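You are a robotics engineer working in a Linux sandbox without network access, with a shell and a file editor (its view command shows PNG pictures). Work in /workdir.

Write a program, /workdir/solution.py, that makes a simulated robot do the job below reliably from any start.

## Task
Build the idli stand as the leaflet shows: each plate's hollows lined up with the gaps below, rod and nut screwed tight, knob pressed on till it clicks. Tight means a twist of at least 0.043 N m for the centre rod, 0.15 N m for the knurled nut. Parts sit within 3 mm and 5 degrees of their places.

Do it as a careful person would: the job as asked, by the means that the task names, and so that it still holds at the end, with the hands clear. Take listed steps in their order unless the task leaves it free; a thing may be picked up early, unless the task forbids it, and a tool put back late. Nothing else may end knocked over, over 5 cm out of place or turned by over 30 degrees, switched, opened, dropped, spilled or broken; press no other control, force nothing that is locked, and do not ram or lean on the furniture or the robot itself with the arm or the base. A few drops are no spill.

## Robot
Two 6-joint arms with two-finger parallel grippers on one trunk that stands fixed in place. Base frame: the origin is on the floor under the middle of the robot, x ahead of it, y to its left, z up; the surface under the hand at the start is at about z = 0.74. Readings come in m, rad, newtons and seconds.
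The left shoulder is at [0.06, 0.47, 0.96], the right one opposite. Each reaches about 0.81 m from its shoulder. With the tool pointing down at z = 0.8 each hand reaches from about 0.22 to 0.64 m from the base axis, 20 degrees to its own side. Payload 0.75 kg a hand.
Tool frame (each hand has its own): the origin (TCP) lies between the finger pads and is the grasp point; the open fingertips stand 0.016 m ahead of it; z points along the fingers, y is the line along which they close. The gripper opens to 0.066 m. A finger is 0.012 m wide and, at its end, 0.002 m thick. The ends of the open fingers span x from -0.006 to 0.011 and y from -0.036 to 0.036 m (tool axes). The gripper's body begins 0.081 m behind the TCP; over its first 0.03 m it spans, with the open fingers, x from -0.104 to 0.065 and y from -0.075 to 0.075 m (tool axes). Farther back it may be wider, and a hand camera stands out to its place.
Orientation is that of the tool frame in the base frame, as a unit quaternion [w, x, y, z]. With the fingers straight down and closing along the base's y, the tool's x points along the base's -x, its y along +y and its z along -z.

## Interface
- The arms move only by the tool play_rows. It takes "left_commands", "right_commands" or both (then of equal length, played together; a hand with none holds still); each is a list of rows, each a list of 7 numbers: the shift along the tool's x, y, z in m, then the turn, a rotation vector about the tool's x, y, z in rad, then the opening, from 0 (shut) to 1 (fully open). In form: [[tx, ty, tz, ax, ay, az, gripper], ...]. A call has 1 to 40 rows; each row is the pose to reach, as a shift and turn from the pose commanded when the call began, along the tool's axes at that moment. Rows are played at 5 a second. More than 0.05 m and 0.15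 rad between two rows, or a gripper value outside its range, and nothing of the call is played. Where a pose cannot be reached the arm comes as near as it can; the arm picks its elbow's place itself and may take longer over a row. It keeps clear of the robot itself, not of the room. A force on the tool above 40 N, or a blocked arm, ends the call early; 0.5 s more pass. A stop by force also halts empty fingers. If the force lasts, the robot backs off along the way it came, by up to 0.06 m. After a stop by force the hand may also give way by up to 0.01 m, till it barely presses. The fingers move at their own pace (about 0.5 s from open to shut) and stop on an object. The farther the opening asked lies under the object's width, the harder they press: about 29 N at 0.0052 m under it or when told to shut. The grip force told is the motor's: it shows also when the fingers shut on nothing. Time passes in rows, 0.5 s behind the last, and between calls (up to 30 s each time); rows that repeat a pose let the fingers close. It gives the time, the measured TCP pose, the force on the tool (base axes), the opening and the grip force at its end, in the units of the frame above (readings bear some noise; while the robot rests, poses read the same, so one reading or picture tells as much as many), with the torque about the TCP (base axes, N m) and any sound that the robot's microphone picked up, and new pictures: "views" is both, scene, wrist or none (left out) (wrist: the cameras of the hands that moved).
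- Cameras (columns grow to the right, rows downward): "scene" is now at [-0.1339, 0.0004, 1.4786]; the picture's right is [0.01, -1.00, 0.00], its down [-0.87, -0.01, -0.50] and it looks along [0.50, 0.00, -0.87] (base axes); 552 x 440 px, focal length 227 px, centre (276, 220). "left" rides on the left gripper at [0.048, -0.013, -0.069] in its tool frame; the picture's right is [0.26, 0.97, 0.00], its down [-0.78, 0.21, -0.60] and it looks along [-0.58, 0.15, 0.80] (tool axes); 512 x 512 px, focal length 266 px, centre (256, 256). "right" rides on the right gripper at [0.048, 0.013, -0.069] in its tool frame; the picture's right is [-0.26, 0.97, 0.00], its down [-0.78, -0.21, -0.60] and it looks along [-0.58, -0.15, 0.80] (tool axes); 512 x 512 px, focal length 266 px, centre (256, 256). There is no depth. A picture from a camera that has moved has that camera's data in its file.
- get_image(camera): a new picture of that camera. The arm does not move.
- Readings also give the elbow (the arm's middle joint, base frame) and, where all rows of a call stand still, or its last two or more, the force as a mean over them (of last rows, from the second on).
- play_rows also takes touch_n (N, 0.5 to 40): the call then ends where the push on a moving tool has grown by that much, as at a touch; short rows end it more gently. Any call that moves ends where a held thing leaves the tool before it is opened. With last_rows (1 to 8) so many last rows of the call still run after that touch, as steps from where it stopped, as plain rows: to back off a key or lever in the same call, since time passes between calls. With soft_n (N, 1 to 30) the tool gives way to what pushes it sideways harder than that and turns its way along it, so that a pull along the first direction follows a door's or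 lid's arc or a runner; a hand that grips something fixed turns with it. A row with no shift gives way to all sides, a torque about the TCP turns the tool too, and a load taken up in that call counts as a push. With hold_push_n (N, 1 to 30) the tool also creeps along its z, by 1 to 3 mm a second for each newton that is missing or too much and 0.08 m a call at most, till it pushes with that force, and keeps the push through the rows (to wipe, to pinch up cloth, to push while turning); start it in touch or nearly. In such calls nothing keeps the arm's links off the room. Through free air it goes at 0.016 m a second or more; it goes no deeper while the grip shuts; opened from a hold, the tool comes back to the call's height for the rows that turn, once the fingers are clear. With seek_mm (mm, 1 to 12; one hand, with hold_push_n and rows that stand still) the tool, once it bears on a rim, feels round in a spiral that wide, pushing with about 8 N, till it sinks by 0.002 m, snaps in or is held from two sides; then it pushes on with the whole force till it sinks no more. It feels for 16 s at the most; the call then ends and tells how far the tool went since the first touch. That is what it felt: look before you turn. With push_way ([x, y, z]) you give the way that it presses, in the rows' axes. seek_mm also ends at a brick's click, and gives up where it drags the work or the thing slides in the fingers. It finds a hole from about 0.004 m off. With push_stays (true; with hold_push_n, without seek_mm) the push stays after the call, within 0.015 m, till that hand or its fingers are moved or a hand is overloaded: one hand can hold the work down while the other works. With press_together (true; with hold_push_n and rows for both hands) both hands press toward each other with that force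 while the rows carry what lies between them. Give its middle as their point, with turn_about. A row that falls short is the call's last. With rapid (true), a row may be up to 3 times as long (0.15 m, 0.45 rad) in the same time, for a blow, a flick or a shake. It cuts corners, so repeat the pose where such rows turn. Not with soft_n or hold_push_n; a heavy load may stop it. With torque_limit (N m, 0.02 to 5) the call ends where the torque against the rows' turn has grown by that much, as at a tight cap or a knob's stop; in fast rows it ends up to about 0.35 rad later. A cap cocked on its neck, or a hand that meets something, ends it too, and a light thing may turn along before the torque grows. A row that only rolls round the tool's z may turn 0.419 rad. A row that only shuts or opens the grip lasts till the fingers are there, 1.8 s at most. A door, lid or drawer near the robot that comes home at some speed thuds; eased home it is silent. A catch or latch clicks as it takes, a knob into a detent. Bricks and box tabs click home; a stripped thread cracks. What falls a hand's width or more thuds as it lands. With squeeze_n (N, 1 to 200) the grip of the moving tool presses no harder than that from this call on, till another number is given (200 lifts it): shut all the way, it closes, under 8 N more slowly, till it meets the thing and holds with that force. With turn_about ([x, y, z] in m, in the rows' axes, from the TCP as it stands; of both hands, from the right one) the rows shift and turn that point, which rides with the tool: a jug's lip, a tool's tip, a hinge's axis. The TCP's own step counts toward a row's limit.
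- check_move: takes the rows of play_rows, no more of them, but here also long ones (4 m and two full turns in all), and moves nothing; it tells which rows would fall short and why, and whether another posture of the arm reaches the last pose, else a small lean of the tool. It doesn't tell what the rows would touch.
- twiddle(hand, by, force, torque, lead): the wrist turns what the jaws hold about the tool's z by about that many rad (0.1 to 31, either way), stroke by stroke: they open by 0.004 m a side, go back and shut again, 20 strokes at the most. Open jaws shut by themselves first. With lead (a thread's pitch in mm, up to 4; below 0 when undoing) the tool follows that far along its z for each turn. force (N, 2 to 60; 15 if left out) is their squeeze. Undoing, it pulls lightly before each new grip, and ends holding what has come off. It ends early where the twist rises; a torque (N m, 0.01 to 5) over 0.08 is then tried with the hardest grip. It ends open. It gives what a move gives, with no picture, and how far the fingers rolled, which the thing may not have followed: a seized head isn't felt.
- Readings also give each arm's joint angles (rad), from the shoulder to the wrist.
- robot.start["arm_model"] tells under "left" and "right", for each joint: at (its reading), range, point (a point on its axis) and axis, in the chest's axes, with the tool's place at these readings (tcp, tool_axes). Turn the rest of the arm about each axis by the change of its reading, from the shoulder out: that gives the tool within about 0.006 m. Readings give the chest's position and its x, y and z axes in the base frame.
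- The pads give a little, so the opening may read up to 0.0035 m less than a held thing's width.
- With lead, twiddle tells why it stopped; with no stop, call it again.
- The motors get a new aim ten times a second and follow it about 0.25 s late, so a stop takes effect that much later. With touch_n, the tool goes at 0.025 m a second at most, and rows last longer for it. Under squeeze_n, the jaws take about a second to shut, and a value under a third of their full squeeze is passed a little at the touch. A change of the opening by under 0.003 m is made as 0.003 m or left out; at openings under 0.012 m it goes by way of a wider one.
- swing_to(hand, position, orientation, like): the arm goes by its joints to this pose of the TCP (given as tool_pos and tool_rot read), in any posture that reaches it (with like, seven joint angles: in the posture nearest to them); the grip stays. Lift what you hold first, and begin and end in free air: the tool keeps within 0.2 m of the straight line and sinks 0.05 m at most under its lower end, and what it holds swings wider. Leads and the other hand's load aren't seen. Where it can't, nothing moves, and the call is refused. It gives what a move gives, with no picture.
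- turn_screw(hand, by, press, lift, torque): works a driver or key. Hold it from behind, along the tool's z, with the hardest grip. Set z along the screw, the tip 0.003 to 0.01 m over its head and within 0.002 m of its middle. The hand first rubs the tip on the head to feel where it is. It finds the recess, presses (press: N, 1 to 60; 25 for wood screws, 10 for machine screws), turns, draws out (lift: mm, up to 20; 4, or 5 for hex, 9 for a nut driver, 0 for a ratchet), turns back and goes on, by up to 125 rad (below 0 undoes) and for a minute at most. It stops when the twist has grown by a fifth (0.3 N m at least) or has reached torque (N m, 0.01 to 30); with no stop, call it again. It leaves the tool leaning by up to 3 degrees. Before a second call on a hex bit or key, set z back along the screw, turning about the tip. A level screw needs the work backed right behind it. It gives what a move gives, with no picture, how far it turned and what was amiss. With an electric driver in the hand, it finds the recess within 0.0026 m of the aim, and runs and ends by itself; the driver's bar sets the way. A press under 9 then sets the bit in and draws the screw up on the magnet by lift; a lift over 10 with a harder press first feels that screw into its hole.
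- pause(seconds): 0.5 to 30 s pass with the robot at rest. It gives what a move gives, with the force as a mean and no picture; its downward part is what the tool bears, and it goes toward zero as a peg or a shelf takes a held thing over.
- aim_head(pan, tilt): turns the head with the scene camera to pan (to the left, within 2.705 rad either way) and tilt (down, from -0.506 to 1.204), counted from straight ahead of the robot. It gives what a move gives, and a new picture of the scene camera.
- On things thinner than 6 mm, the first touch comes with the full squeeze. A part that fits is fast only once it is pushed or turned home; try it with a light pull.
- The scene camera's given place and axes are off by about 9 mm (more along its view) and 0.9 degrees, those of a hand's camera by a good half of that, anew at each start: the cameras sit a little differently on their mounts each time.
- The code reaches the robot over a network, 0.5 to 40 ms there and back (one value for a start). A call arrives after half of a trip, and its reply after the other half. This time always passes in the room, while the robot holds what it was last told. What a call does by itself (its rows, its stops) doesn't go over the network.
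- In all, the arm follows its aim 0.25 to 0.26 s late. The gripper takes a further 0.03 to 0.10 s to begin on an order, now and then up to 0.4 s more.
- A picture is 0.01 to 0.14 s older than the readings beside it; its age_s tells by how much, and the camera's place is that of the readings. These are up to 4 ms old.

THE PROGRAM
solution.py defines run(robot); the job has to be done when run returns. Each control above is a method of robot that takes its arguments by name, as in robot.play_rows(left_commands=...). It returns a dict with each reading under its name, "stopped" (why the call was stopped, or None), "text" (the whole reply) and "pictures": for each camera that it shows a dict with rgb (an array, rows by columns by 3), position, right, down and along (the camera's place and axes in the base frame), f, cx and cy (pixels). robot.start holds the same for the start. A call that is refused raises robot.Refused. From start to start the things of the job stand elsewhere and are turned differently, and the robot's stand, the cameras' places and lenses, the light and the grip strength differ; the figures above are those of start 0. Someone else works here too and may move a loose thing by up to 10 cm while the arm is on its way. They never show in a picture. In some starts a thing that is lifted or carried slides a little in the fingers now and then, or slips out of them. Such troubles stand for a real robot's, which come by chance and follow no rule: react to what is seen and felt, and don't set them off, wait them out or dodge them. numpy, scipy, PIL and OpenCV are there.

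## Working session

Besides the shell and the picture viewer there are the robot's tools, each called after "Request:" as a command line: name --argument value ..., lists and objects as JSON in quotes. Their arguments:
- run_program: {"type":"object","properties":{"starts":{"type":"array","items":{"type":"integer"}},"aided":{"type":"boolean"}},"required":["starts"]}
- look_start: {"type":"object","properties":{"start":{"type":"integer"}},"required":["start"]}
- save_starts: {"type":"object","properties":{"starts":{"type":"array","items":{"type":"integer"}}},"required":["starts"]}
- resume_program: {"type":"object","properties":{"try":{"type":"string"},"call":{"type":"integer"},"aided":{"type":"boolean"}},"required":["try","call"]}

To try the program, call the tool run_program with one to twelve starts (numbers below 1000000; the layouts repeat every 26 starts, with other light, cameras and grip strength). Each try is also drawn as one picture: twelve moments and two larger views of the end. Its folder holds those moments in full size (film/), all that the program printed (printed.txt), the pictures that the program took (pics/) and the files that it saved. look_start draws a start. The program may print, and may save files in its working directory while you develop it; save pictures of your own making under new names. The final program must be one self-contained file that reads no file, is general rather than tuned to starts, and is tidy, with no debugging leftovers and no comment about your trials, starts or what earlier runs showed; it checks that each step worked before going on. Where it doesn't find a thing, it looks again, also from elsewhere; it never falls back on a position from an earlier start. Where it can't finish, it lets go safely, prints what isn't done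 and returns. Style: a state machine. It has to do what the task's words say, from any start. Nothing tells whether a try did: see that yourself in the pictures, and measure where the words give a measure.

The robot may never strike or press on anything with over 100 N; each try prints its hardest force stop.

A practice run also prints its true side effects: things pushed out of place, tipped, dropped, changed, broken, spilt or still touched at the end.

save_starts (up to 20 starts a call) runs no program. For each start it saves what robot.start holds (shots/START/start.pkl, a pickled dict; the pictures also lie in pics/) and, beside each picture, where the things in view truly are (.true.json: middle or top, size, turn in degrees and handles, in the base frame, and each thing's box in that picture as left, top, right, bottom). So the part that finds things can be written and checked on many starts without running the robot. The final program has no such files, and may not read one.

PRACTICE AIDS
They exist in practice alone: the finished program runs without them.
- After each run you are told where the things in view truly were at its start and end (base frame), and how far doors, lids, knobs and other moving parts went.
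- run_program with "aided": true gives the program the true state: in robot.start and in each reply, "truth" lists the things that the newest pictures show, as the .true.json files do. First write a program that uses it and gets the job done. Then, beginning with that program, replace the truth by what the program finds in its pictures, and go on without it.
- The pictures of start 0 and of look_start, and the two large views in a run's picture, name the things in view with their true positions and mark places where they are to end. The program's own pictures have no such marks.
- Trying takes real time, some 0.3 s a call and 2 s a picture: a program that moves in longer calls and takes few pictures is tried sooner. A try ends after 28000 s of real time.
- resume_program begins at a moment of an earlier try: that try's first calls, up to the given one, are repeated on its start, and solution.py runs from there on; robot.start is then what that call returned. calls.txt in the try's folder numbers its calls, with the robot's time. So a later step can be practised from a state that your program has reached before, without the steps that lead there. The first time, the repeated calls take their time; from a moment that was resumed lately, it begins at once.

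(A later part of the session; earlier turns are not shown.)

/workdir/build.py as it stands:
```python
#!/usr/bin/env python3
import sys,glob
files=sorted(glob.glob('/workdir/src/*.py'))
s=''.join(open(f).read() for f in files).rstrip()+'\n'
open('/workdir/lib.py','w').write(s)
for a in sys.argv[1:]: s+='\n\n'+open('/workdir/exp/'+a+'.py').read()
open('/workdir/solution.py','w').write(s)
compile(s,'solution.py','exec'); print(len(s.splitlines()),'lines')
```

Request:
run_program --starts '[131,132,133,136,139,141,142,146,149,152,153,154]'

```text
start 131: the program ran to its end; ended at 2945 s after 1337 calls; force stops 2, the hardest at 40 N; side effects: none; picture: runs/063_start131/film.png
truly, at the start (base frame, m): three-legged stand foot middle [0.514, 0.028, 0.766], turned 179.0 degrees; idli plate middle [0.529, 0.4, 0.764], turned -80.0 degrees; spacer sleeve middle [0.316, 0.208, 0.759], turned -3.0 degrees; idli plate middle [0.357, 0.394, 0.764], turned -15.0 degrees; spacer sleeve middle [0.301, 0.123, 0.759], turned -98.0 degrees; idli plate middle [0.52, 0.225, 0.764], turned -50.0 degrees; spacer sleeve middle [0.4, -0.172, 0.759], turned 3.0 degrees; idli plate middle [0.568, -0.307, 0.764], turned -109.0 degrees; spacer sleeve middle [0.322, 0.074, 0.759], turned 135.0 degrees; idli plate middle [0.326, -0.38, 0.761], turned -146.0 degrees; spacer sleeve middle [0.338, 0.013, 0.759], turned -91.0 degrees; wide washer middle [0.447, -0.086, 0.763], turned -90.0 degrees; centre rod middle [0.345, 0.174, 0.845], turned -90.0 degrees; knurled nut middle [0.625, -0.114, 0.752], turned -57.0 degrees; black lifting knob middle [0.374, -0.08, 0.765], turned -37.0 degrees; green work board middle [0.446, 0.049, 0.755], turned -90.0 degrees
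truly, at the end (base frame, m): three-legged stand foot middle [0.437, 0.098, 0.766], turned 166.0 degrees; idli plate middle [0.434, 0.086, 0.847], turned -74.0 degrees; idli plate middle [0.434, 0.086, 0.875], turned 106.0 degrees; idli plate middle [0.434, 0.085, 0.791], turned 166.0 degrees; spacer sleeve middle [0.433, 0.086, 0.923], turned -68.0 degrees; idli plate middle [0.434, 0.086, 0.819], turned -13.0 degrees; idli plate middle [0.434, 0.086, 0.903], turned 47.0 degrees; knurled nut middle [0.434, 0.086, 0.938], turned -14.0 degrees; black lifting knob middle [0.379, -0.143, 0.765], turned -49.0 degrees
PICK: the plate is not in the fingers
PICK: the right arm was stopped: stopped in row 4 (right hand): the held thing left the tool; the commanded pose is now the measured one
THREAD: the right arm was stopped: stopped in row 3 (right hand): the force on the tool passed its limit at 40 N (the readings are from after the stop); the commanded pose is now the measured one
SET_DOWN: the right arm was stopped: stopped in row 5 (right hand): the force on the tool passed its limit at 40 N (the readings are from after the stop); the commanded pose is now the measured one
SCREW: the nut is not in the fingers
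SCREW: the nut is not in the fingers
SCREW: the nut is not on the rod
CHOOSE: no nut is to be seen
CHOOSE: no nut is to be seen
CHOOSE: no nut is to be seen
CHOOSE: no nut is to be seen
CHOOSE: no nut is to be seen
Not done: nut not put on, knob not put on

start 132: the program ran to its end; ended at 1905 s after 967 calls; force stops 0; side effects: none; picture: runs/063_start132/film.png
truly, at the start (base frame, m): three-legged stand foot middle [0.522, 0.0, 0.766], turned -90.0 degrees; idli plate middle [0.581, 0.35, 0.764], turned -80.0 degrees; spacer sleeve middle [0.307, 0.238, 0.748], turned -90.0 degrees; idli plate middle [0.383, 0.413, 0.764], turned -175.0 degrees; spacer sleeve middle [0.442, -0.088, 0.759], turned -171.0 degrees; idli plate middle [0.57, 0.175, 0.764], turned -50.0 degrees; spacer sleeve middle [0.414, 0.027, 0.759], turned -144.0 degrees; idli plate middle [0.681, -0.32, 0.761], turned -97.0 degrees; spacer sleeve middle [0.651, -0.117, 0.759], turned -116.0 degrees; idli plate middle [0.374, -0.372, 0.764], turned -98.0 degrees; spacer sleeve middle [0.316, -0.177, 0.747], turned -146.0 degrees; wide washer middle [0.495, -0.135, 0.763], turned -90.0 degrees; centre rod middle [0.395, 0.125, 0.845], turned -90.0 degrees; knurled nut middle [0.31, -0.001, 0.746], turned 125.0 degrees; black lifting knob middle [0.642, -0.204, 0.765], turned -3.0 degrees; green work board middle [0.495, 0.0, 0.755], turned -90.0 degrees
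truly, at the end (base frame, m): three-legged stand foot middle [0.397, 0.071, 0.766], turned -119.0 degrees; idli plate middle [0.409, 0.064, 0.819], turned 61.0 degrees; idli plate middle [0.409, 0.064, 0.875], turned -180.0 degrees; idli plate middle [0.408, 0.064, 0.791], turned 1.0 degrees; idli plate middle [0.409, 0.065, 0.847], turned -120.0 degrees; idli plate middle [0.409, 0.064, 0.903], turned -119.0 degrees; spacer sleeve middle [0.409, 0.064, 0.922], turned -79.0 degrees; knurled nut middle [0.408, 0.065, 0.938], turned 86.0 degrees; black lifting knob middle [0.408, 0.065, 0.96], turned -4.0 degrees

start 133: the program ran to its end; ended at 1748 s after 894 calls; force stops 0; side effects: none; picture: runs/063_start133/film.png
truly, at the start (base frame, m): three-legged stand foot middle [0.523, -0.106, 0.766], turned -89.0 degrees; idli plate middle [0.577, 0.244, 0.764], turned -79.0 degrees; spacer sleeve middle [0.315, 0.003, 0.747], turned -153.0 degrees; idli plate middle [0.373, 0.301, 0.763], turned 113.0 degrees; spacer sleeve middle [0.342, -0.101, 0.759], turned 6.0 degrees; idli plate middle [0.568, 0.069, 0.764], turned -49.0 degrees; spacer sleeve middle [0.676, -0.113, 0.748], turned 91.0 degrees; idli plate middle [0.63, -0.521, 0.762], turned -62.0 degrees; spacer sleeve middle [0.369, -0.339, 0.759], turned 80.0 degrees; idli plate middle [0.401, -0.546, 0.761], turned -86.0 degrees; spacer sleeve middle [0.404, -0.427, 0.759], turned -87.0 degrees; wide washer middle [0.497, -0.242, 0.763], turned -89.0 degrees; centre rod middle [0.394, 0.017, 0.845], turned -89.0 degrees; knurled nut middle [0.562, -0.211, 0.758], turned 152.0 degrees; black lifting knob middle [0.379, -0.222, 0.765], turned -126.0 degrees; green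 work board middle [0.496, -0.107, 0.755], turned -89.0 degrees
truly, at the end (base frame, m): three-legged stand foot middle [0.428, 0.158, 0.766], turned -158.0 degrees; idli plate middle [0.434, 0.146, 0.819], turned -97.0 degrees; idli plate middle [0.434, 0.146, 0.847], turned 83.0 degrees; idli plate middle [0.433, 0.146, 0.791], turned -38.0 degrees; spacer sleeve middle [0.434, 0.146, 0.922], turned -40.0 degrees; idli plate middle [0.434, 0.146, 0.875], turned 23.0 degrees; idli plate middle [0.434, 0.146, 0.903], turned -158.0 degrees; knurled nut middle [0.433, 0.146, 0.938], turned -174.0 degrees; black lifting knob middle [0.433, 0.146, 0.96], turned -22.0 degrees

start 136: the program ran to its end; ended at 1990 s after 965 calls; force stops 0; side effects: none; picture: runs/063_start136/film.png
truly, at the start (base frame, m): three-legged stand foot middle [0.484, -0.063, 0.766], turned -103.0 degrees; idli plate middle [0.541, 0.364, 0.764], turned 84.0 degrees; spacer sleeve middle [0.39, 0.115, 0.759], turned 3.0 degrees; idli plate middle [0.343, 0.357, 0.764], turned 170.0 degrees; spacer sleeve middle [0.288, -0.116, 0.759], turned -154.0 degrees; idli plate middle [0.52, 0.136, 0.764], turned -49.0 degrees; spacer sleeve middle [0.364, 0.161, 0.759], turned 130.0 degrees; idli plate middle [0.609, -0.401, 0.763], turned -15.0 degrees; spacer sleeve middle [0.629, -0.24, 0.747], turned 52.0 degrees; idli plate middle [0.334, -0.365, 0.764], turned -24.0 degrees; spacer sleeve middle [0.342, -0.121, 0.759], turned -25.0 degrees; wide washer middle [0.449, -0.175, 0.763], turned -89.0 degrees; centre rod middle [0.346, 0.083, 0.845], turned -89.0 degrees; knurled nut middle [0.319, -0.056, 0.758], turned 66.0 degrees; black lifting knob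 middle [0.665, -0.11, 0.753], turned -57.0 degrees; green work board middle [0.447, -0.04, 0.755], turned -89.0 degrees
truly, at the end (base frame, m): three-legged stand foot middle [0.322, 0.029, 0.766], turned -152.0 degrees; idli plate middle [0.328, 0.017, 0.819], turned 28.0 degrees; idli plate middle [0.328, 0.018, 0.903], turned -153.0 degrees; idli plate middle [0.328, 0.018, 0.791], turned 88.0 degrees; idli plate middle [0.328, 0.018, 0.847], turned -32.0 degrees; spacer sleeve middle [0.328, 0.017, 0.922], turned -133.0 degrees; idli plate middle [0.329, 0.018, 0.875], turned 147.0 degrees; wide washer middle [0.328, 0.018, 0.931], turned -19.0 degrees; knurled nut middle [0.328, 0.018, 0.938], turned 84.0 degrees; black lifting knob middle [0.328, 0.018, 0.96], turned 43.0 degrees
PICK: the right arm was stopped: stopped in row 4 (right hand): the held thing left the tool; the commanded pose is now the measured one

start 139: the program ran to its end; ended at 1778 s after 901 calls; force stops 0; side effects: none; picture: runs/063_start139/film.png
truly, at the start (base frame, m): three-legged stand foot middle [0.501, -0.016, 0.766], turned -100.0 degrees; idli plate middle [0.583, 0.364, 0.764], turned -80.0 degrees; spacer sleeve middle [0.642, 0.176, 0.759], turned 179.0 degrees; idli plate middle [0.393, 0.365, 0.764], turned -70.0 degrees; spacer sleeve middle [0.388, -0.016, 0.759], turned -44.0 degrees; idli plate middle [0.532, 0.179, 0.764], turned -2.0 degrees; spacer sleeve middle [0.428, 0.222, 0.759], turned 133.0 degrees; idli plate middle [0.648, -0.272, 0.763], turned -65.0 degrees; spacer sleeve middle [0.443, -0.133, 0.759], turned 149.0 degrees; idli plate middle [0.395, -0.398, 0.763], turned -71.0 degrees; spacer sleeve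 middle [0.31, -0.024, 0.747], turned -143.0 degrees; wide washer middle [0.499, -0.121, 0.763], turned -90.0 degrees; centre rod middle [0.398, 0.138, 0.845], turned -90.0 degrees; knurled nut middle [0.315, -0.189, 0.754], turned 89.0 degrees; black lifting knob middle [0.632, 0.009, 0.765], turned -96.0 degrees; green work board middle [0.499, 0.014, 0.755], turned -90.0 degrees
truly, at the end (base frame, m): three-legged stand foot middle [0.369, 0.073, 0.766], turned -31.0 degrees; idli plate middle [0.376, 0.084, 0.819], turned 30.0 degrees; spacer sleeve middle [0.376, 0.084, 0.922], turned -55.0 degrees; idli plate middle [0.376, 0.084, 0.903], turned -151.0 degrees; idli plate middle [0.376, 0.083, 0.791], turned -30.0 degrees; idli plate middle [0.376, 0.084, 0.847], turned -31.0 degrees; idli plate middle [0.376, 0.084, 0.875], turned 30.0 degrees; knurled nut middle [0.375, 0.084, 0.938], turned -176.0 degrees; black lifting knob middle [0.375, 0.084, 0.96], turned -67.0 degrees

start 141: the program ran to its end; ended at 1744 s after 884 calls; force stops 0; side effects: none; picture: runs/063_start141/film.png
truly, at the start (base frame, m): three-legged stand foot middle [0.459, 0.022, 0.766], turned 93.0 degrees; idli plate middle [0.531, 0.4, 0.764], turned -80.0 degrees; spacer sleeve middle [0.321, 0.042, 0.759], turned -32.0 degrees; idli plate middle [0.359, 0.395, 0.764], turned -15.0 degrees; spacer sleeve middle [0.366, -0.018, 0.759], turned -119.0 degrees; idli plate middle [0.515, 0.198, 0.764], turned 75.0 degrees; spacer sleeve middle [0.253, -0.152, 0.748], turned -95.0 degrees; idli plate middle [0.626, -0.309, 0.76], turned -6.0 degrees; spacer sleeve middle [0.402, -0.192, 0.759], turned 149.0 degrees; idli plate middle [0.389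, -0.36, 0.763], turned -86.0 degrees; spacer sleeve middle [0.501, -0.218, 0.759], turned 19.0 degrees; wide washer middle [0.445, -0.085, 0.763], turned -90.0 degrees; centre rod middle [0.345, 0.175, 0.845], turned -90.0 degrees; knurled nut middle [0.624, -0.184, 0.752], turned 72.0 degrees; black lifting knob middle [0.393, -0.149, 0.765], turned 98.0 degrees; green work board middle [0.445, 0.05, 0.755], turned -90.0 degrees
truly, at the end (base frame, m): three-legged stand foot middle [0.32, 0.122, 0.766], turned -161.0 degrees; idli plate middle [0.325, 0.11, 0.819], turned -101.0 degrees; idli plate middle [0.325, 0.11, 0.903], turned 78.0 degrees; idli plate middle [0.325, 0.11, 0.791], turned 80.0 degrees; spacer sleeve middle [0.325, 0.11, 0.922], turned 28.0 degrees; idli plate middle [0.325, 0.111, 0.847], turned -41.0 degrees; idli plate middle [0.325, 0.111, 0.875], turned -102.0 degrees; knurled nut middle [0.324, 0.11, 0.938], turned 151.0 degrees; black lifting knob middle [0.324, 0.11, 0.96], turned 4.0 degrees

start 142: the program ran to its end; ended at 1825 s after 927 calls; force stops 0; side effects: none; picture: runs/063_start142/film.png
truly, at the start (base frame, m): three-legged stand foot middle [0.546, -0.136, 0.766], turned -172.0 degrees; idli plate middle [0.54, 0.344, 0.761], turned 0.0 degrees; spacer sleeve middle [0.339, 0.099, 0.759], turned -179.0 degrees; idli plate middle [0.333, 0.278, 0.764], turned -104.0 degrees; spacer sleeve middle [0.262, 0.088, 0.748], turned 87.0 degrees; idli plate middle [0.52, 0.075, 0.764], turned -50.0 degrees; spacer sleeve middle [0.294, -0.26, 0.759], turned 140.0 degrees; idli plate middle [0.621, -0.353, 0.758], turned -142.0 degrees; spacer sleeve middle [0.305, -0.304, 0.759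], turned -162.0 degrees; idli plate middle [0.327, -0.534, 0.762], turned 159.0 degrees; spacer sleeve middle [0.378, -0.271, 0.759], turned 75.0 degrees; wide washer middle [0.445, -0.235, 0.763], turned -90.0 degrees; centre rod middle [0.345, 0.025, 0.845], turned -90.0 degrees; knurled nut middle [0.463, -0.35, 0.758], turned 127.0 degrees; black lifting knob middle [0.331, -0.174, 0.765], turned 138.0 degrees; green work board middle [0.445, -0.1, 0.755], turned -90.0 degrees
truly, at the end (base frame, m): three-legged stand foot middle [0.325, -0.031, 0.766], turned -153.0 degrees; idli plate middle [0.331, -0.043, 0.819], turned 27.0 degrees; idli plate middle [0.331, -0.043, 0.875], turned 146.0 degrees; idli plate middle [0.331, -0.043, 0.791], turned -153.0 degrees; idli plate middle [0.331, -0.043, 0.847], turned -33.0 degrees; spacer sleeve middle [0.33, -0.042, 0.922], turned -78.0 degrees; idli plate middle [0.331, -0.043, 0.903], turned -34.0 degrees; spacer sleeve middle [0.33, -0.042, 0.894], turned -175.0 degrees; wide washer middle [0.33, -0.043, 0.931], turned -64.0 degrees; centre rod middle [0.33, -0.043, 0.865], turned -93.0 degrees; knurled nut middle [0.33, -0.043, 0.938], turned 113.0 degrees; black lifting knob middle [0.33, -0.043, 0.96], turned 56.0 degrees

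start 146: the program ran to its end; ended at 1787 s after 916 calls; force stops 0; side effects: none; picture: runs/063_start146/film.png
truly, at the start (base frame, m): three-legged stand foot middle [0.528, 0.029, 0.766], turned 24.0 degrees; idli plate middle [0.531, 0.4, 0.764], turned -80.0 degrees; spacer sleeve middle [0.312, 0.193, 0.759], turned -59.0 degrees; idli plate middle [0.359, 0.395, 0.764], turned -15.0 degrees; spacer sleeve middle [0.264, -0.032, 0.747], turned 2.0 degrees; idli plate middle [0.52, 0.225, 0.764], turned -50.0 degrees; spacer sleeve middle [0.526, -0.183, 0.759], turned 69.0 degrees; idli plate middle [0.606, -0.302, 0.762], turned -94.0 degrees; spacer sleeve middle [0.562, -0.093, 0.759], turned 92.0 degrees; idli plate middle [0.334, -0.31, 0.764], turned -177.0 degrees; spacer sleeve middle [0.317, -0.082, 0.759], turned 96.0 degrees; wide washer middle [0.445, -0.085, 0.763], turned -90.0 degrees; centre rod middle [0.345, 0.175, 0.845], turned -90.0 degrees; knurled nut middle [0.515, -0.124, 0.758], turned 71.0 degrees; black lifting knob middle [0.667, -0.111, 0.753], turned 144.0 degrees; green work board middle [0.445, 0.05, 0.755], turned -90.0 degrees
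truly, at the end (base frame, m): three-legged stand foot middle [0.376, 0.074, 0.766], turned 114.0 degrees; idli plate middle [0.364, 0.068, 0.819], turned 54.0 degrees; idli plate middle [0.365, 0.069, 0.903], turned -127.0 degrees; idli plate middle [0.364, 0.069, 0.791], turned 115.0 degrees; idli plate middle [0.365, 0.068, 0.847], turned -6.0 degrees; spacer sleeve middle [0.365, 0.069, 0.922], turned 178.0 degrees; idli plate middle [0.365, 0.069, 0.875], turned 173.0 degrees; knurled nut middle [0.365, 0.068, 0.938], turned 9.0 degrees; black lifting knob middle [0.365, 0.068, 0.96], turned -6.0 degrees

start 149: the program ran to its end; ended at 1891 s after 927 calls; force stops 0; side effects: none; picture: runs/063_start149/film.png
truly, at the start (base frame, m): three-legged stand foot middle [0.509, -0.022, 0.766], turned -70.0 degrees; idli plate middle [0.582, 0.357, 0.764], turned -80.0 degrees; spacer sleeve middle [0.317, -0.026, 0.747], turned -161.0 degrees; idli plate middle [0.41, 0.35, 0.764], turned -15.0 degrees; spacer sleeve middle [0.369, 0.206, 0.759], turned 57.0 degrees; idli plate middle [0.56, 0.152, 0.764], turned -96.0 degrees; spacer sleeve middle [0.313, -0.111, 0.748], turned -91.0 degrees; idli plate middle [0.581, -0.379, 0.764], turned -2.0 degrees; spacer sleeve middle [0.387, 0.029, 0.759], turned 91.0 degrees; idli plate middle [0.38, -0.311, 0.764], turned -89.0 degrees; spacer sleeve middle [0.63, -0.108, 0.759], turned -110.0 degrees; wide washer middle [0.5, -0.129, 0.763], turned -90.0 degrees; centre rod middle [0.398, 0.13, 0.845], turned -90.0 degrees; knurled nut middle [0.644, -0.171, 0.758], turned -115.0 degrees; black lifting knob middle [0.386, -0.063, 0.765], turned -163.0 degrees; green work board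 middle [0.499, 0.006, 0.755], turned -90.0 degrees
truly, at the end (base frame, m): three-legged stand foot middle [0.372, 0.054, 0.766], turned -31.0 degrees; idli plate middle [0.379, 0.065, 0.847], turned 89.0 degrees; idli plate middle [0.379, 0.065, 0.903], turned -32.0 degrees; idli plate middle [0.379, 0.064, 0.791], turned -150.0 degrees; idli plate middle [0.379, 0.065, 0.819], turned -92.0 degrees; idli plate middle [0.38, 0.065, 0.875], turned 28.0 degrees; spacer sleeve middle [0.379, 0.065, 0.922], turned -168.0 degrees; knurled nut middle [0.379, 0.065, 0.938], turned -151.0 degrees; black lifting knob middle [0.379, 0.065, 0.96], turned 110.0 degrees
PICK: the sleeve is not where it was

start 152: the program ran to its end; ended at 1670 s after 864 calls; force stops 0; side effects: none; picture: runs/063_start152/film.png
truly, at the start (base frame, m): three-legged stand foot middle [0.572, 0.016, 0.766], turned 100.0 degrees; idli plate middle [0.631, 0.4, 0.764], turned -80.0 degrees; spacer sleeve middle [0.377, 0.21, 0.759], turned 22.0 degrees; idli plate middle [0.439, 0.473, 0.763], turned -168.0 degrees; spacer sleeve middle [0.459, 0.101, 0.759], turned -149.0 degrees; idli plate middle [0.62, 0.225, 0.764], turned -50.0 degrees; spacer sleeve middle [0.399, 0.018, 0.759], turned 94.0 degrees; idli plate middle [0.71, -0.355, 0.762], turned 129.0 degrees; spacer sleeve middle [0.527, -0.16, 0.759], turned -83.0 degrees; idli plate middle [0.423, -0.35, 0.764], turned -123.0 degrees; spacer sleeve middle [0.479, -0.122, 0.759], turned 156.0 degrees; wide washer middle [0.545, -0.085, 0.763], turned -90.0 degrees; centre rod middle [0.445, 0.175, 0.845], turned -90.0 degrees; knurled nut middle [0.364, -0.091, 0.749], turned -57.0 degrees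; black lifting knob middle [0.573, -0.155, 0.765], turned -69.0 degrees; green work board middle [0.545, 0.05, 0.755], turned -90.0 degrees
truly, at the end (base frame, m): three-legged stand foot middle [0.459, 0.119, 0.766], turned 109.0 degrees; idli plate middle [0.447, 0.115, 0.847], turned 110.0 degrees; idli plate middle [0.447, 0.115, 0.819], turned 170.0 degrees; idli plate middle [0.447, 0.114, 0.791], turned -129.0 degrees; idli plate middle [0.447, 0.115, 0.903], turned -132.0 degrees; spacer sleeve middle [0.447, 0.115, 0.922], turned 1.0 degrees; idli plate middle [0.447, 0.114, 0.875], turned 50.0 degrees; knurled nut middle [0.447, 0.115, 0.938], turned -142.0 degrees; black lifting knob middle [0.447, 0.115, 0.96], turned -123.0 degrees

start 153: the program ran to its end; ended at 1922 s after 929 calls; force stops 0; side effects: none; picture: runs/063_start153/film.png
truly, at the start (base frame, m): three-legged stand foot middle [0.361, -0.074, 0.766], turned 87.0 degrees; idli plate middle [0.575, 0.313, 0.764], turned -80.0 degrees; spacer sleeve middle [0.3, 0.191, 0.748], turned 89.0 degrees; idli plate middle [0.403, 0.307, 0.764], turned -15.0 degrees; spacer sleeve middle [0.4, 0.047, 0.759], turned -171.0 degrees; idli plate middle [0.521, 0.117, 0.764], turned -177.0 degrees; spacer sleeve middle [0.422, -0.214, 0.759], turned -103.0 degrees; idli plate middle [0.665, -0.38, 0.761], turned 180.0 degrees; spacer sleeve middle [0.463, -0.067, 0.759], turned -63.0 degrees; idli plate middle [0.37, -0.396, 0.764], turned -142.0 degrees; spacer sleeve middle [0.423, -0.166, 0.759], turned 87.0 degrees; wide washer middle [0.491, -0.173, 0.763], turned -90.0 degrees; centre rod middle [0.39, 0.087, 0.845], turned -90.0 degrees; knurled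 nut middle [0.528, 0.002, 0.758], turned 129.0 degrees; black lifting knob middle [0.553, -0.12, 0.765], turned 57.0 degrees; green work board middle [0.49, -0.038, 0.755], turned -90.0 degrees
truly, at the end (base frame, m): three-legged stand foot middle [0.382, -0.08, 0.766], turned 91.0 degrees; idli plate middle [0.369, -0.08, 0.819], turned -90.0 degrees; spacer sleeve middle [0.369, -0.08, 0.922], turned -27.0 degrees; idli plate middle [0.369, -0.08, 0.875], turned -92.0 degrees; idli plate middle [0.369, -0.08, 0.791], turned 90.0 degrees; idli plate middle [0.37, -0.08, 0.847], turned -31.0 degrees; idli plate middle [0.369, -0.08, 0.903], turned -151.0 degrees; wide washer middle [0.369, -0.08, 0.931], turned -59.0 degrees; centre rod middle [0.369, -0.08, 0.865], turned -90.0 degrees; knurled nut middle [0.369, -0.08, 0.938], turned 77.0 degrees; black lifting knob middle [0.369, -0.08, 0.96], turned 79.0 degrees
PICK: the right arm was stopped: stopped in row 4 (right hand): the held thing left the tool; the commanded pose is now the measured one

start 154: the program ran to its end; ended at 1757 s after 885 calls; force stops 0; side effects: none; picture: runs/063_start154/film.png
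truly, at the start (base frame, m): three-legged stand foot middle [0.414, 0.002, 0.766], turned -93.0 degrees; idli plate middle [0.532, 0.366, 0.764], turned -80.0 degrees; spacer sleeve middle [0.552, 0.027, 0.759], turned 58.0 degrees; idli plate middle [0.36, 0.361, 0.764], turned -15.0 degrees; spacer sleeve middle [0.316, -0.035, 0.759], turned 107.0 degrees; idli plate middle [0.521, 0.191, 0.764], turned -50.0 degrees; spacer sleeve middle [0.286, 0.118, 0.759], turned 34.0 degrees; idli plate middle [0.621, -0.313, 0.761], turned 56.0 degrees; spacer sleeve middle [0.526, -0.156, 0.759], turned -110.0 degrees; idli plate middle [0.391, -0.398, 0.762], turned -169.0 degrees; spacer sleeve middle [0.257, -0.07, 0.748], turned -91.0 degrees; wide washer middle [0.445, -0.119, 0.763], turned -90.0 degrees; centre rod middle [0.346, 0.141, 0.845], turned -90.0 degrees; knurled nut middle [0.329, -0.136, 0.758], turned -148.0 degrees; black lifting knob middle [0.585, -0.074, 0.765], turned 163.0 degrees; green work board middle [0.445, 0.016, 0.755], turned -90.0 degrees
truly, at the end (base frame, m): three-legged stand foot middle [0.372, 0.1, 0.766], turned -81.0 degrees; idli plate middle [0.385, 0.102, 0.819], turned -143.0 degrees; idli plate middle [0.385, 0.102, 0.875], turned 97.0 degrees; idli plate middle [0.385, 0.102, 0.791], turned 38.0 degrees; idli plate middle [0.385, 0.103, 0.847], turned 37.0 degrees; spacer sleeve middle [0.385, 0.102, 0.922], turned -171.0 degrees; idli plate middle [0.385, 0.102, 0.903], turned -83.0 degrees; knurled nut middle [0.385, 0.102, 0.938], turned -131.0 degrees; black lifting knob middle [0.385, 0.102, 0.96], turned 157.0 degrees
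```

View /workdir/runs/063_start131/film.png

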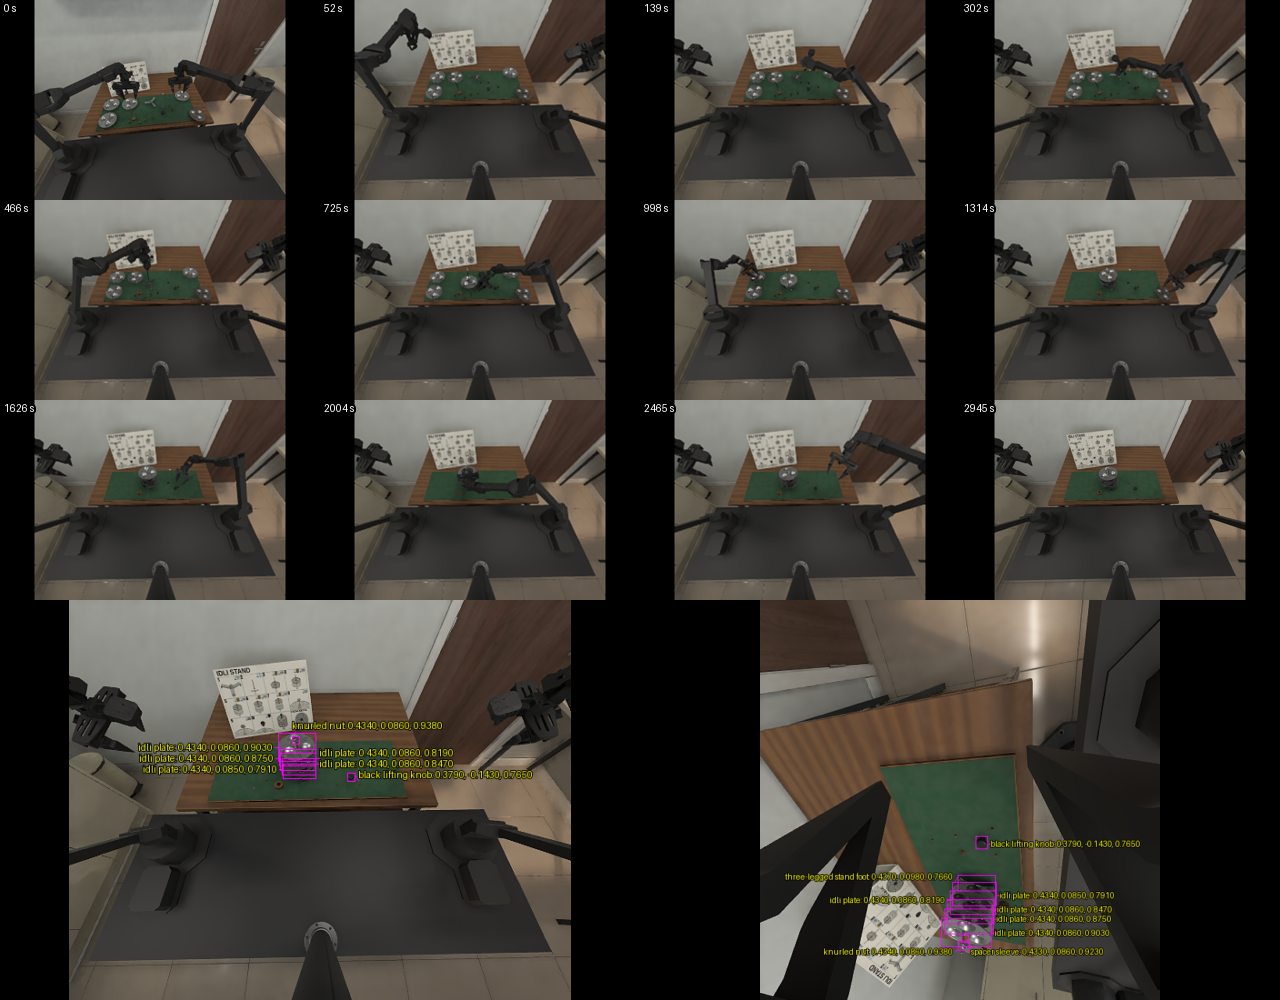

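```bash
cd /workdir; cat runs/063_start131/printed.txt | cut -c1-150; ls runs/063_start131/pics/*.png | wc -l; ls runs/063_start131/pics/*.png | sed 's/.*\///' | tr '\n' ' ' | cut -c1-3000; grep -n swing_to runs/063_start131/calls.txt | wc -l
```

```text
PICK: the plate is not in the fingers
PICK: the right arm was stopped: stopped in row 4 (right hand): the held thing left the tool; the commanded pose is now the measured one
THREAD: the right arm was stopped: stopped in row 3 (right hand): the force on the tool passed its limit at 40 N (the readings are from after the stop
SET_DOWN: the right arm was stopped: stopped in row 5 (right hand): the force on the tool passed its limit at 40 N (the readings are from after the st
SCREW: the nut is not in the fingers
SCREW: the nut is not in the fingers
SCREW: the nut is not on the rod
CHOOSE: no nut is to be seen
CHOOSE: no nut is to be seen
CHOOSE: no nut is to be seen
CHOOSE: no nut is to be seen
CHOOSE: no nut is to be seen
Not done: nut not put on, knob not put on
280
000_left.png 000_right.png 000_scene.png 006_scene.png 009_left.png 011_left.png 014_left.png 017_left.png 020_left.png 022_left.png 025_left.png 027_left.png 032_right.png 034_right.png 037_right.png 040_right.png 043_right.png 045_right.png 048_right.png 050_right.png 056_right.png 059_right.png 062_right.png 064_right.png 067_right.png 069_right.png 072_right.png 075_right.png 080_left.png 083_left.png 088_right.png 090_right.png 093_right.png 095_right.png 1010_right.png 1020_right.png 1023_right.png 1025_right.png 1042_right.png 1063_right.png 1067_left.png 1086_left.png 1088_left.png 1090_left.png 1092_left.png 1094_left.png 1096_left.png 1098_left.png 109_right.png 1101_left.png 1105_right.png 1107_right.png 1109_right.png 1112_right.png 1114_right.png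 1116_right.png 1118_right.png 1121_right.png 1125_left.png 1140_left.png 1142_left.png 1144_left.png 1146_left.png 1148_left.png 1150_left.png 1152_left.png 1155_left.png 1159_right.png 1161_right.png 1163_right.png 1166_right.png 1168_right.png 1170_right.png 1172_right.png 1175_right.png 1179_left.png 1190_left.png 1193_left.png 1195_left.png 1197_left.png 1199_left.png 1201_left.png 1203_left.png 1205_left.png 1210_right.png 1212_right.png 1214_right.png 1217_right.png 1219_right.png 1221_right.png 1223_right.png 1226_right.png 122_right.png 1230_right.png 1232_right.png 1234_right.png 1236_right.png 1238_right.png 1241_right.png 1243_right.png 1245_right.png 1249_left.png 1251_left.png 1253_left.png 1255_left.png 1257_left.png 1259_left.png 1261_left.png 1264_left.png 1266_left.png 1269_left.png 1273_left.png 1275_left.png 1277_left.png 1280_left.png 1282_left.png 1284_left.png 1286_left.png 1288_left.png 128_left.png 1292_right.png 1294_right.png 1296_right.png 1298_right.png 1300_right.png 1302_right.png 1304_right.png 1307_right.png 130_left.png 1311_left.png 1313_left.png 1317_left.png 1319_left.png 1322_left.png 1324_left.png 1327_left.png 1329_left.png 132_left.png 1331_left.png 1333_left.png 1337_right.png 1339_right.png 1341_right.png 1343_right.png 1345_right.png 1347_right.png 1349_right.png 1352_right.png 1354_right.png 1356_right.png 1360_right.png 1362_right.png 1364_right.png 1367_right.png 1369_right.png 1371_right.png 1373_right.png 1375_right.png 1379_left.png 1382_left.png 1384_left.png 1386_left.png 1388_left.png 1390_left.png 1392_left.png 1395_left.png 1399_right.png 1401_right.png 144_left.png 156_left.png 167_left.png 239_left.png 258_left.png 260_left.png 262_left.png 274_left.png 306_left.png 309_left.png 315_left.png 325_left.png 330_right.png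 332_right.png 334_right.png 345_right.png 376_right.png 378_right.png 380_right.png 391_right.png 428_right.png 432_left.png 434_left.png 438_left.png 450_left.png 480_left.png 482_left.png 484_left.png 499_left.png 525_left.png 528_left.png 530_left.png 538_left.png 569_left.png 571_left.png 573_left.png 584_left.png 608_left.png 610_left.png 612_left.png 626_left.png 657_left.png 661_right.png 663_right.png 666_right.png
87
```

```bash
cd /workdir && ./build.py log && cat > /tmp/t.py <<'E'
import glob,cv2,numpy as np
F=sorted(glob.glob('runs/063_start131/pics/*.png'),key=lambda f:int(f.split('/')[-1].split('_')[0]))
F=[f for f in F if 880<int(f.split('/')[-1].split('_')[0])<1070]
ims=[]
for f in F:
    im=cv2.resize(cv2.imread(f),(300,300)); im=(255*(im/255.)**.7).astype(np.uint8); cv2.putText(im,f.split('/')[-1],(3,14),0,.5,(0,255,255),1); ims.append(im)
while len(ims)%5: ims.append(ims[0]*0)
cv2.imwrite('view/a.png',np.vstack([np.hstack(ims[k:k+5]) for k in range(0,len(ims),5)]))
E
python3 - < /tmp/t.py
```

```text
2365 lines
```

View /workdir/view/a.png

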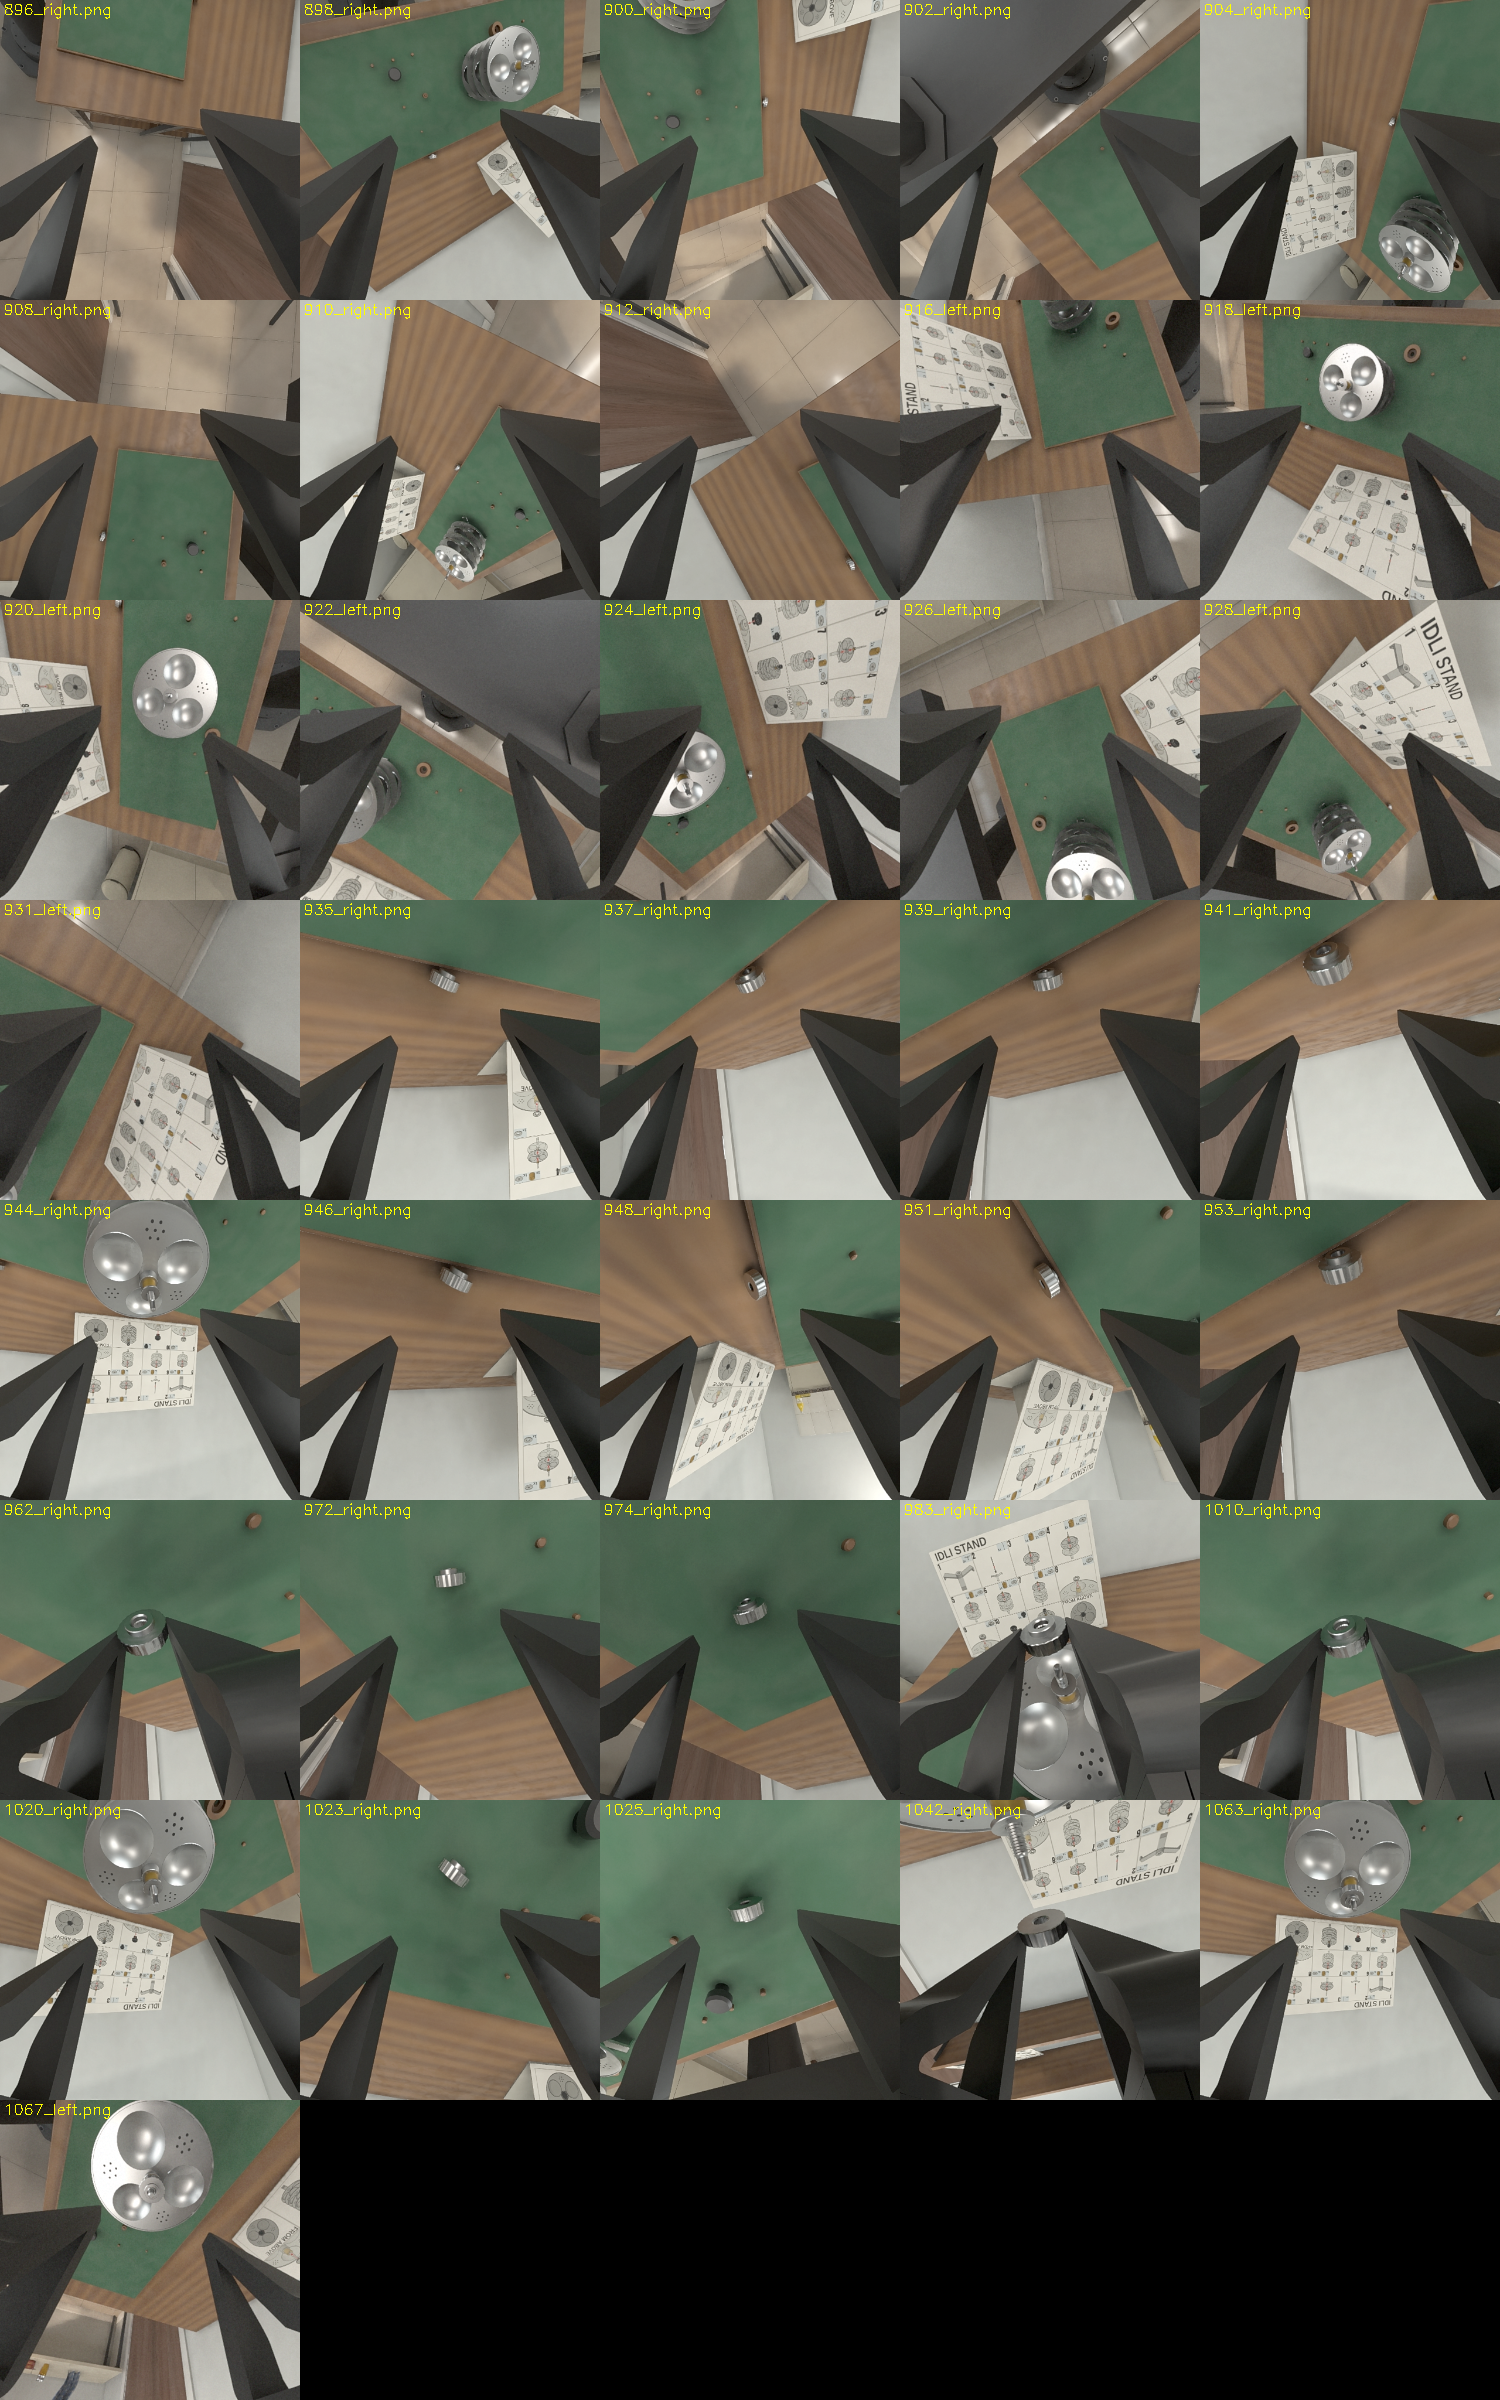

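Request:
run_program --starts '[131,157]' --aided true

```text
start 131: the program ran to its end; ended at 1832 s after 946 calls; force stops 0; side effects: none; picture: runs/064_start131/film.png
truly, at the start (base frame, m): three-legged stand foot middle [0.514, 0.028, 0.766], turned 179.0 degrees; idli plate middle [0.529, 0.4, 0.764], turned -80.0 degrees; spacer sleeve middle [0.316, 0.208, 0.759], turned -3.0 degrees; idli plate middle [0.357, 0.394, 0.764], turned -15.0 degrees; spacer sleeve middle [0.301, 0.123, 0.759], turned -98.0 degrees; idli plate middle [0.52, 0.225, 0.764], turned -50.0 degrees; spacer sleeve middle [0.4, -0.172, 0.759], turned 3.0 degrees; idli plate middle [0.568, -0.307, 0.764], turned -109.0 degrees; spacer sleeve middle [0.322, 0.074, 0.759], turned 135.0 degrees; idli plate middle [0.326, -0.38, 0.761], turned -146.0 degrees; spacer sleeve middle [0.338, 0.013, 0.759], turned -91.0 degrees; wide washer middle [0.447, -0.086, 0.763], turned -90.0 degrees; centre rod middle [0.345, 0.174, 0.845], turned -90.0 degrees; knurled nut middle [0.625, -0.114, 0.752], turned -57.0 degrees; black lifting knob middle [0.374, -0.08, 0.765], turned -37.0 degrees; green work board middle [0.446, 0.049, 0.755], turned -90.0 degrees
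truly, at the end (base frame, m): three-legged stand foot middle [0.44, 0.106, 0.766], turned 167.0 degrees; idli plate middle [0.437, 0.093, 0.819], turned -132.0 degrees; idli plate middle [0.437, 0.094, 0.875], turned -12.0 degrees; idli plate middle [0.437, 0.094, 0.791], turned 167.0 degrees; spacer sleeve middle [0.437, 0.094, 0.922], turned -61.0 degrees; idli plate middle [0.437, 0.094, 0.847], turned 48.0 degrees; idli plate middle [0.437, 0.094, 0.903], turned 47.0 degrees; knurled nut middle [0.437, 0.094, 0.938], turned -67.0 degrees; black lifting knob middle [0.437, 0.094, 0.96], turned -27.0 degrees
  !! c723 b13 PICK: the right arm was stopped: stopped in row 1 (right hand): the held thing left the tool; the commanded pose is now the measured one
END built 15 calls 946 pics 115 clock 1832 cpu 317 mem 239

start 157: the program ran to its end; ended at 1948 s after 983 calls; force stops 0; side effects: none; picture: runs/064_start157/film.png
truly, at the start (base frame, m): three-legged stand foot middle [0.514, 0.028, 0.766], turned 179.0 degrees; idli plate middle [0.529, 0.4, 0.764], turned -80.0 degrees; spacer sleeve middle [0.316, 0.208, 0.759], turned -3.0 degrees; idli plate middle [0.357, 0.394, 0.764], turned -15.0 degrees; spacer sleeve middle [0.301, 0.123, 0.759], turned -98.0 degrees; idli plate middle [0.52, 0.225, 0.764], turned -50.0 degrees; spacer sleeve middle [0.4, -0.172, 0.759], turned 3.0 degrees; idli plate middle [0.568, -0.307, 0.764], turned -109.0 degrees; spacer sleeve middle [0.322, 0.074, 0.759], turned 135.0 degrees; idli plate middle [0.326, -0.38, 0.761], turned -146.0 degrees; spacer sleeve middle [0.338, 0.013, 0.759], turned -91.0 degrees; wide washer middle [0.447, -0.086, 0.763], turned -90.0 degrees; centre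 rod middle [0.345, 0.174, 0.845], turned -90.0 degrees; knurled nut middle [0.625, -0.114, 0.752], turned -57.0 degrees; black lifting knob middle [0.374, -0.08, 0.765], turned -37.0 degrees; green work board middle [0.446, 0.049, 0.755], turned -90.0 degrees
truly, at the end (base frame, m): three-legged stand foot middle [0.441, 0.104, 0.766], turned 166.0 degrees; idli plate middle [0.439, 0.091, 0.819], turned -133.0 degrees; idli plate middle [0.438, 0.091, 0.875], turned 104.0 degrees; idli plate middle [0.438, 0.091, 0.791], turned 166.0 degrees; idli plate middle [0.439, 0.091, 0.847], turned 46.0 degrees; spacer sleeve middle [0.439, 0.091, 0.922], turned 66.0 degrees; idli plate middle [0.439, 0.091, 0.903], turned 46.0 degrees; knurled nut middle [0.438, 0.091, 0.938], turned -91.0 degrees; black lifting knob middle [0.438, 0.091, 0.96], turned -21.0 degrees
  !! c274 b3 PICK: the sleeve is not where it was
  !! c585 b9 PICK: the sleeve is not in the fingers
END built 15 calls 983 pics 131 clock 1948 cpu 350 mem 238
```

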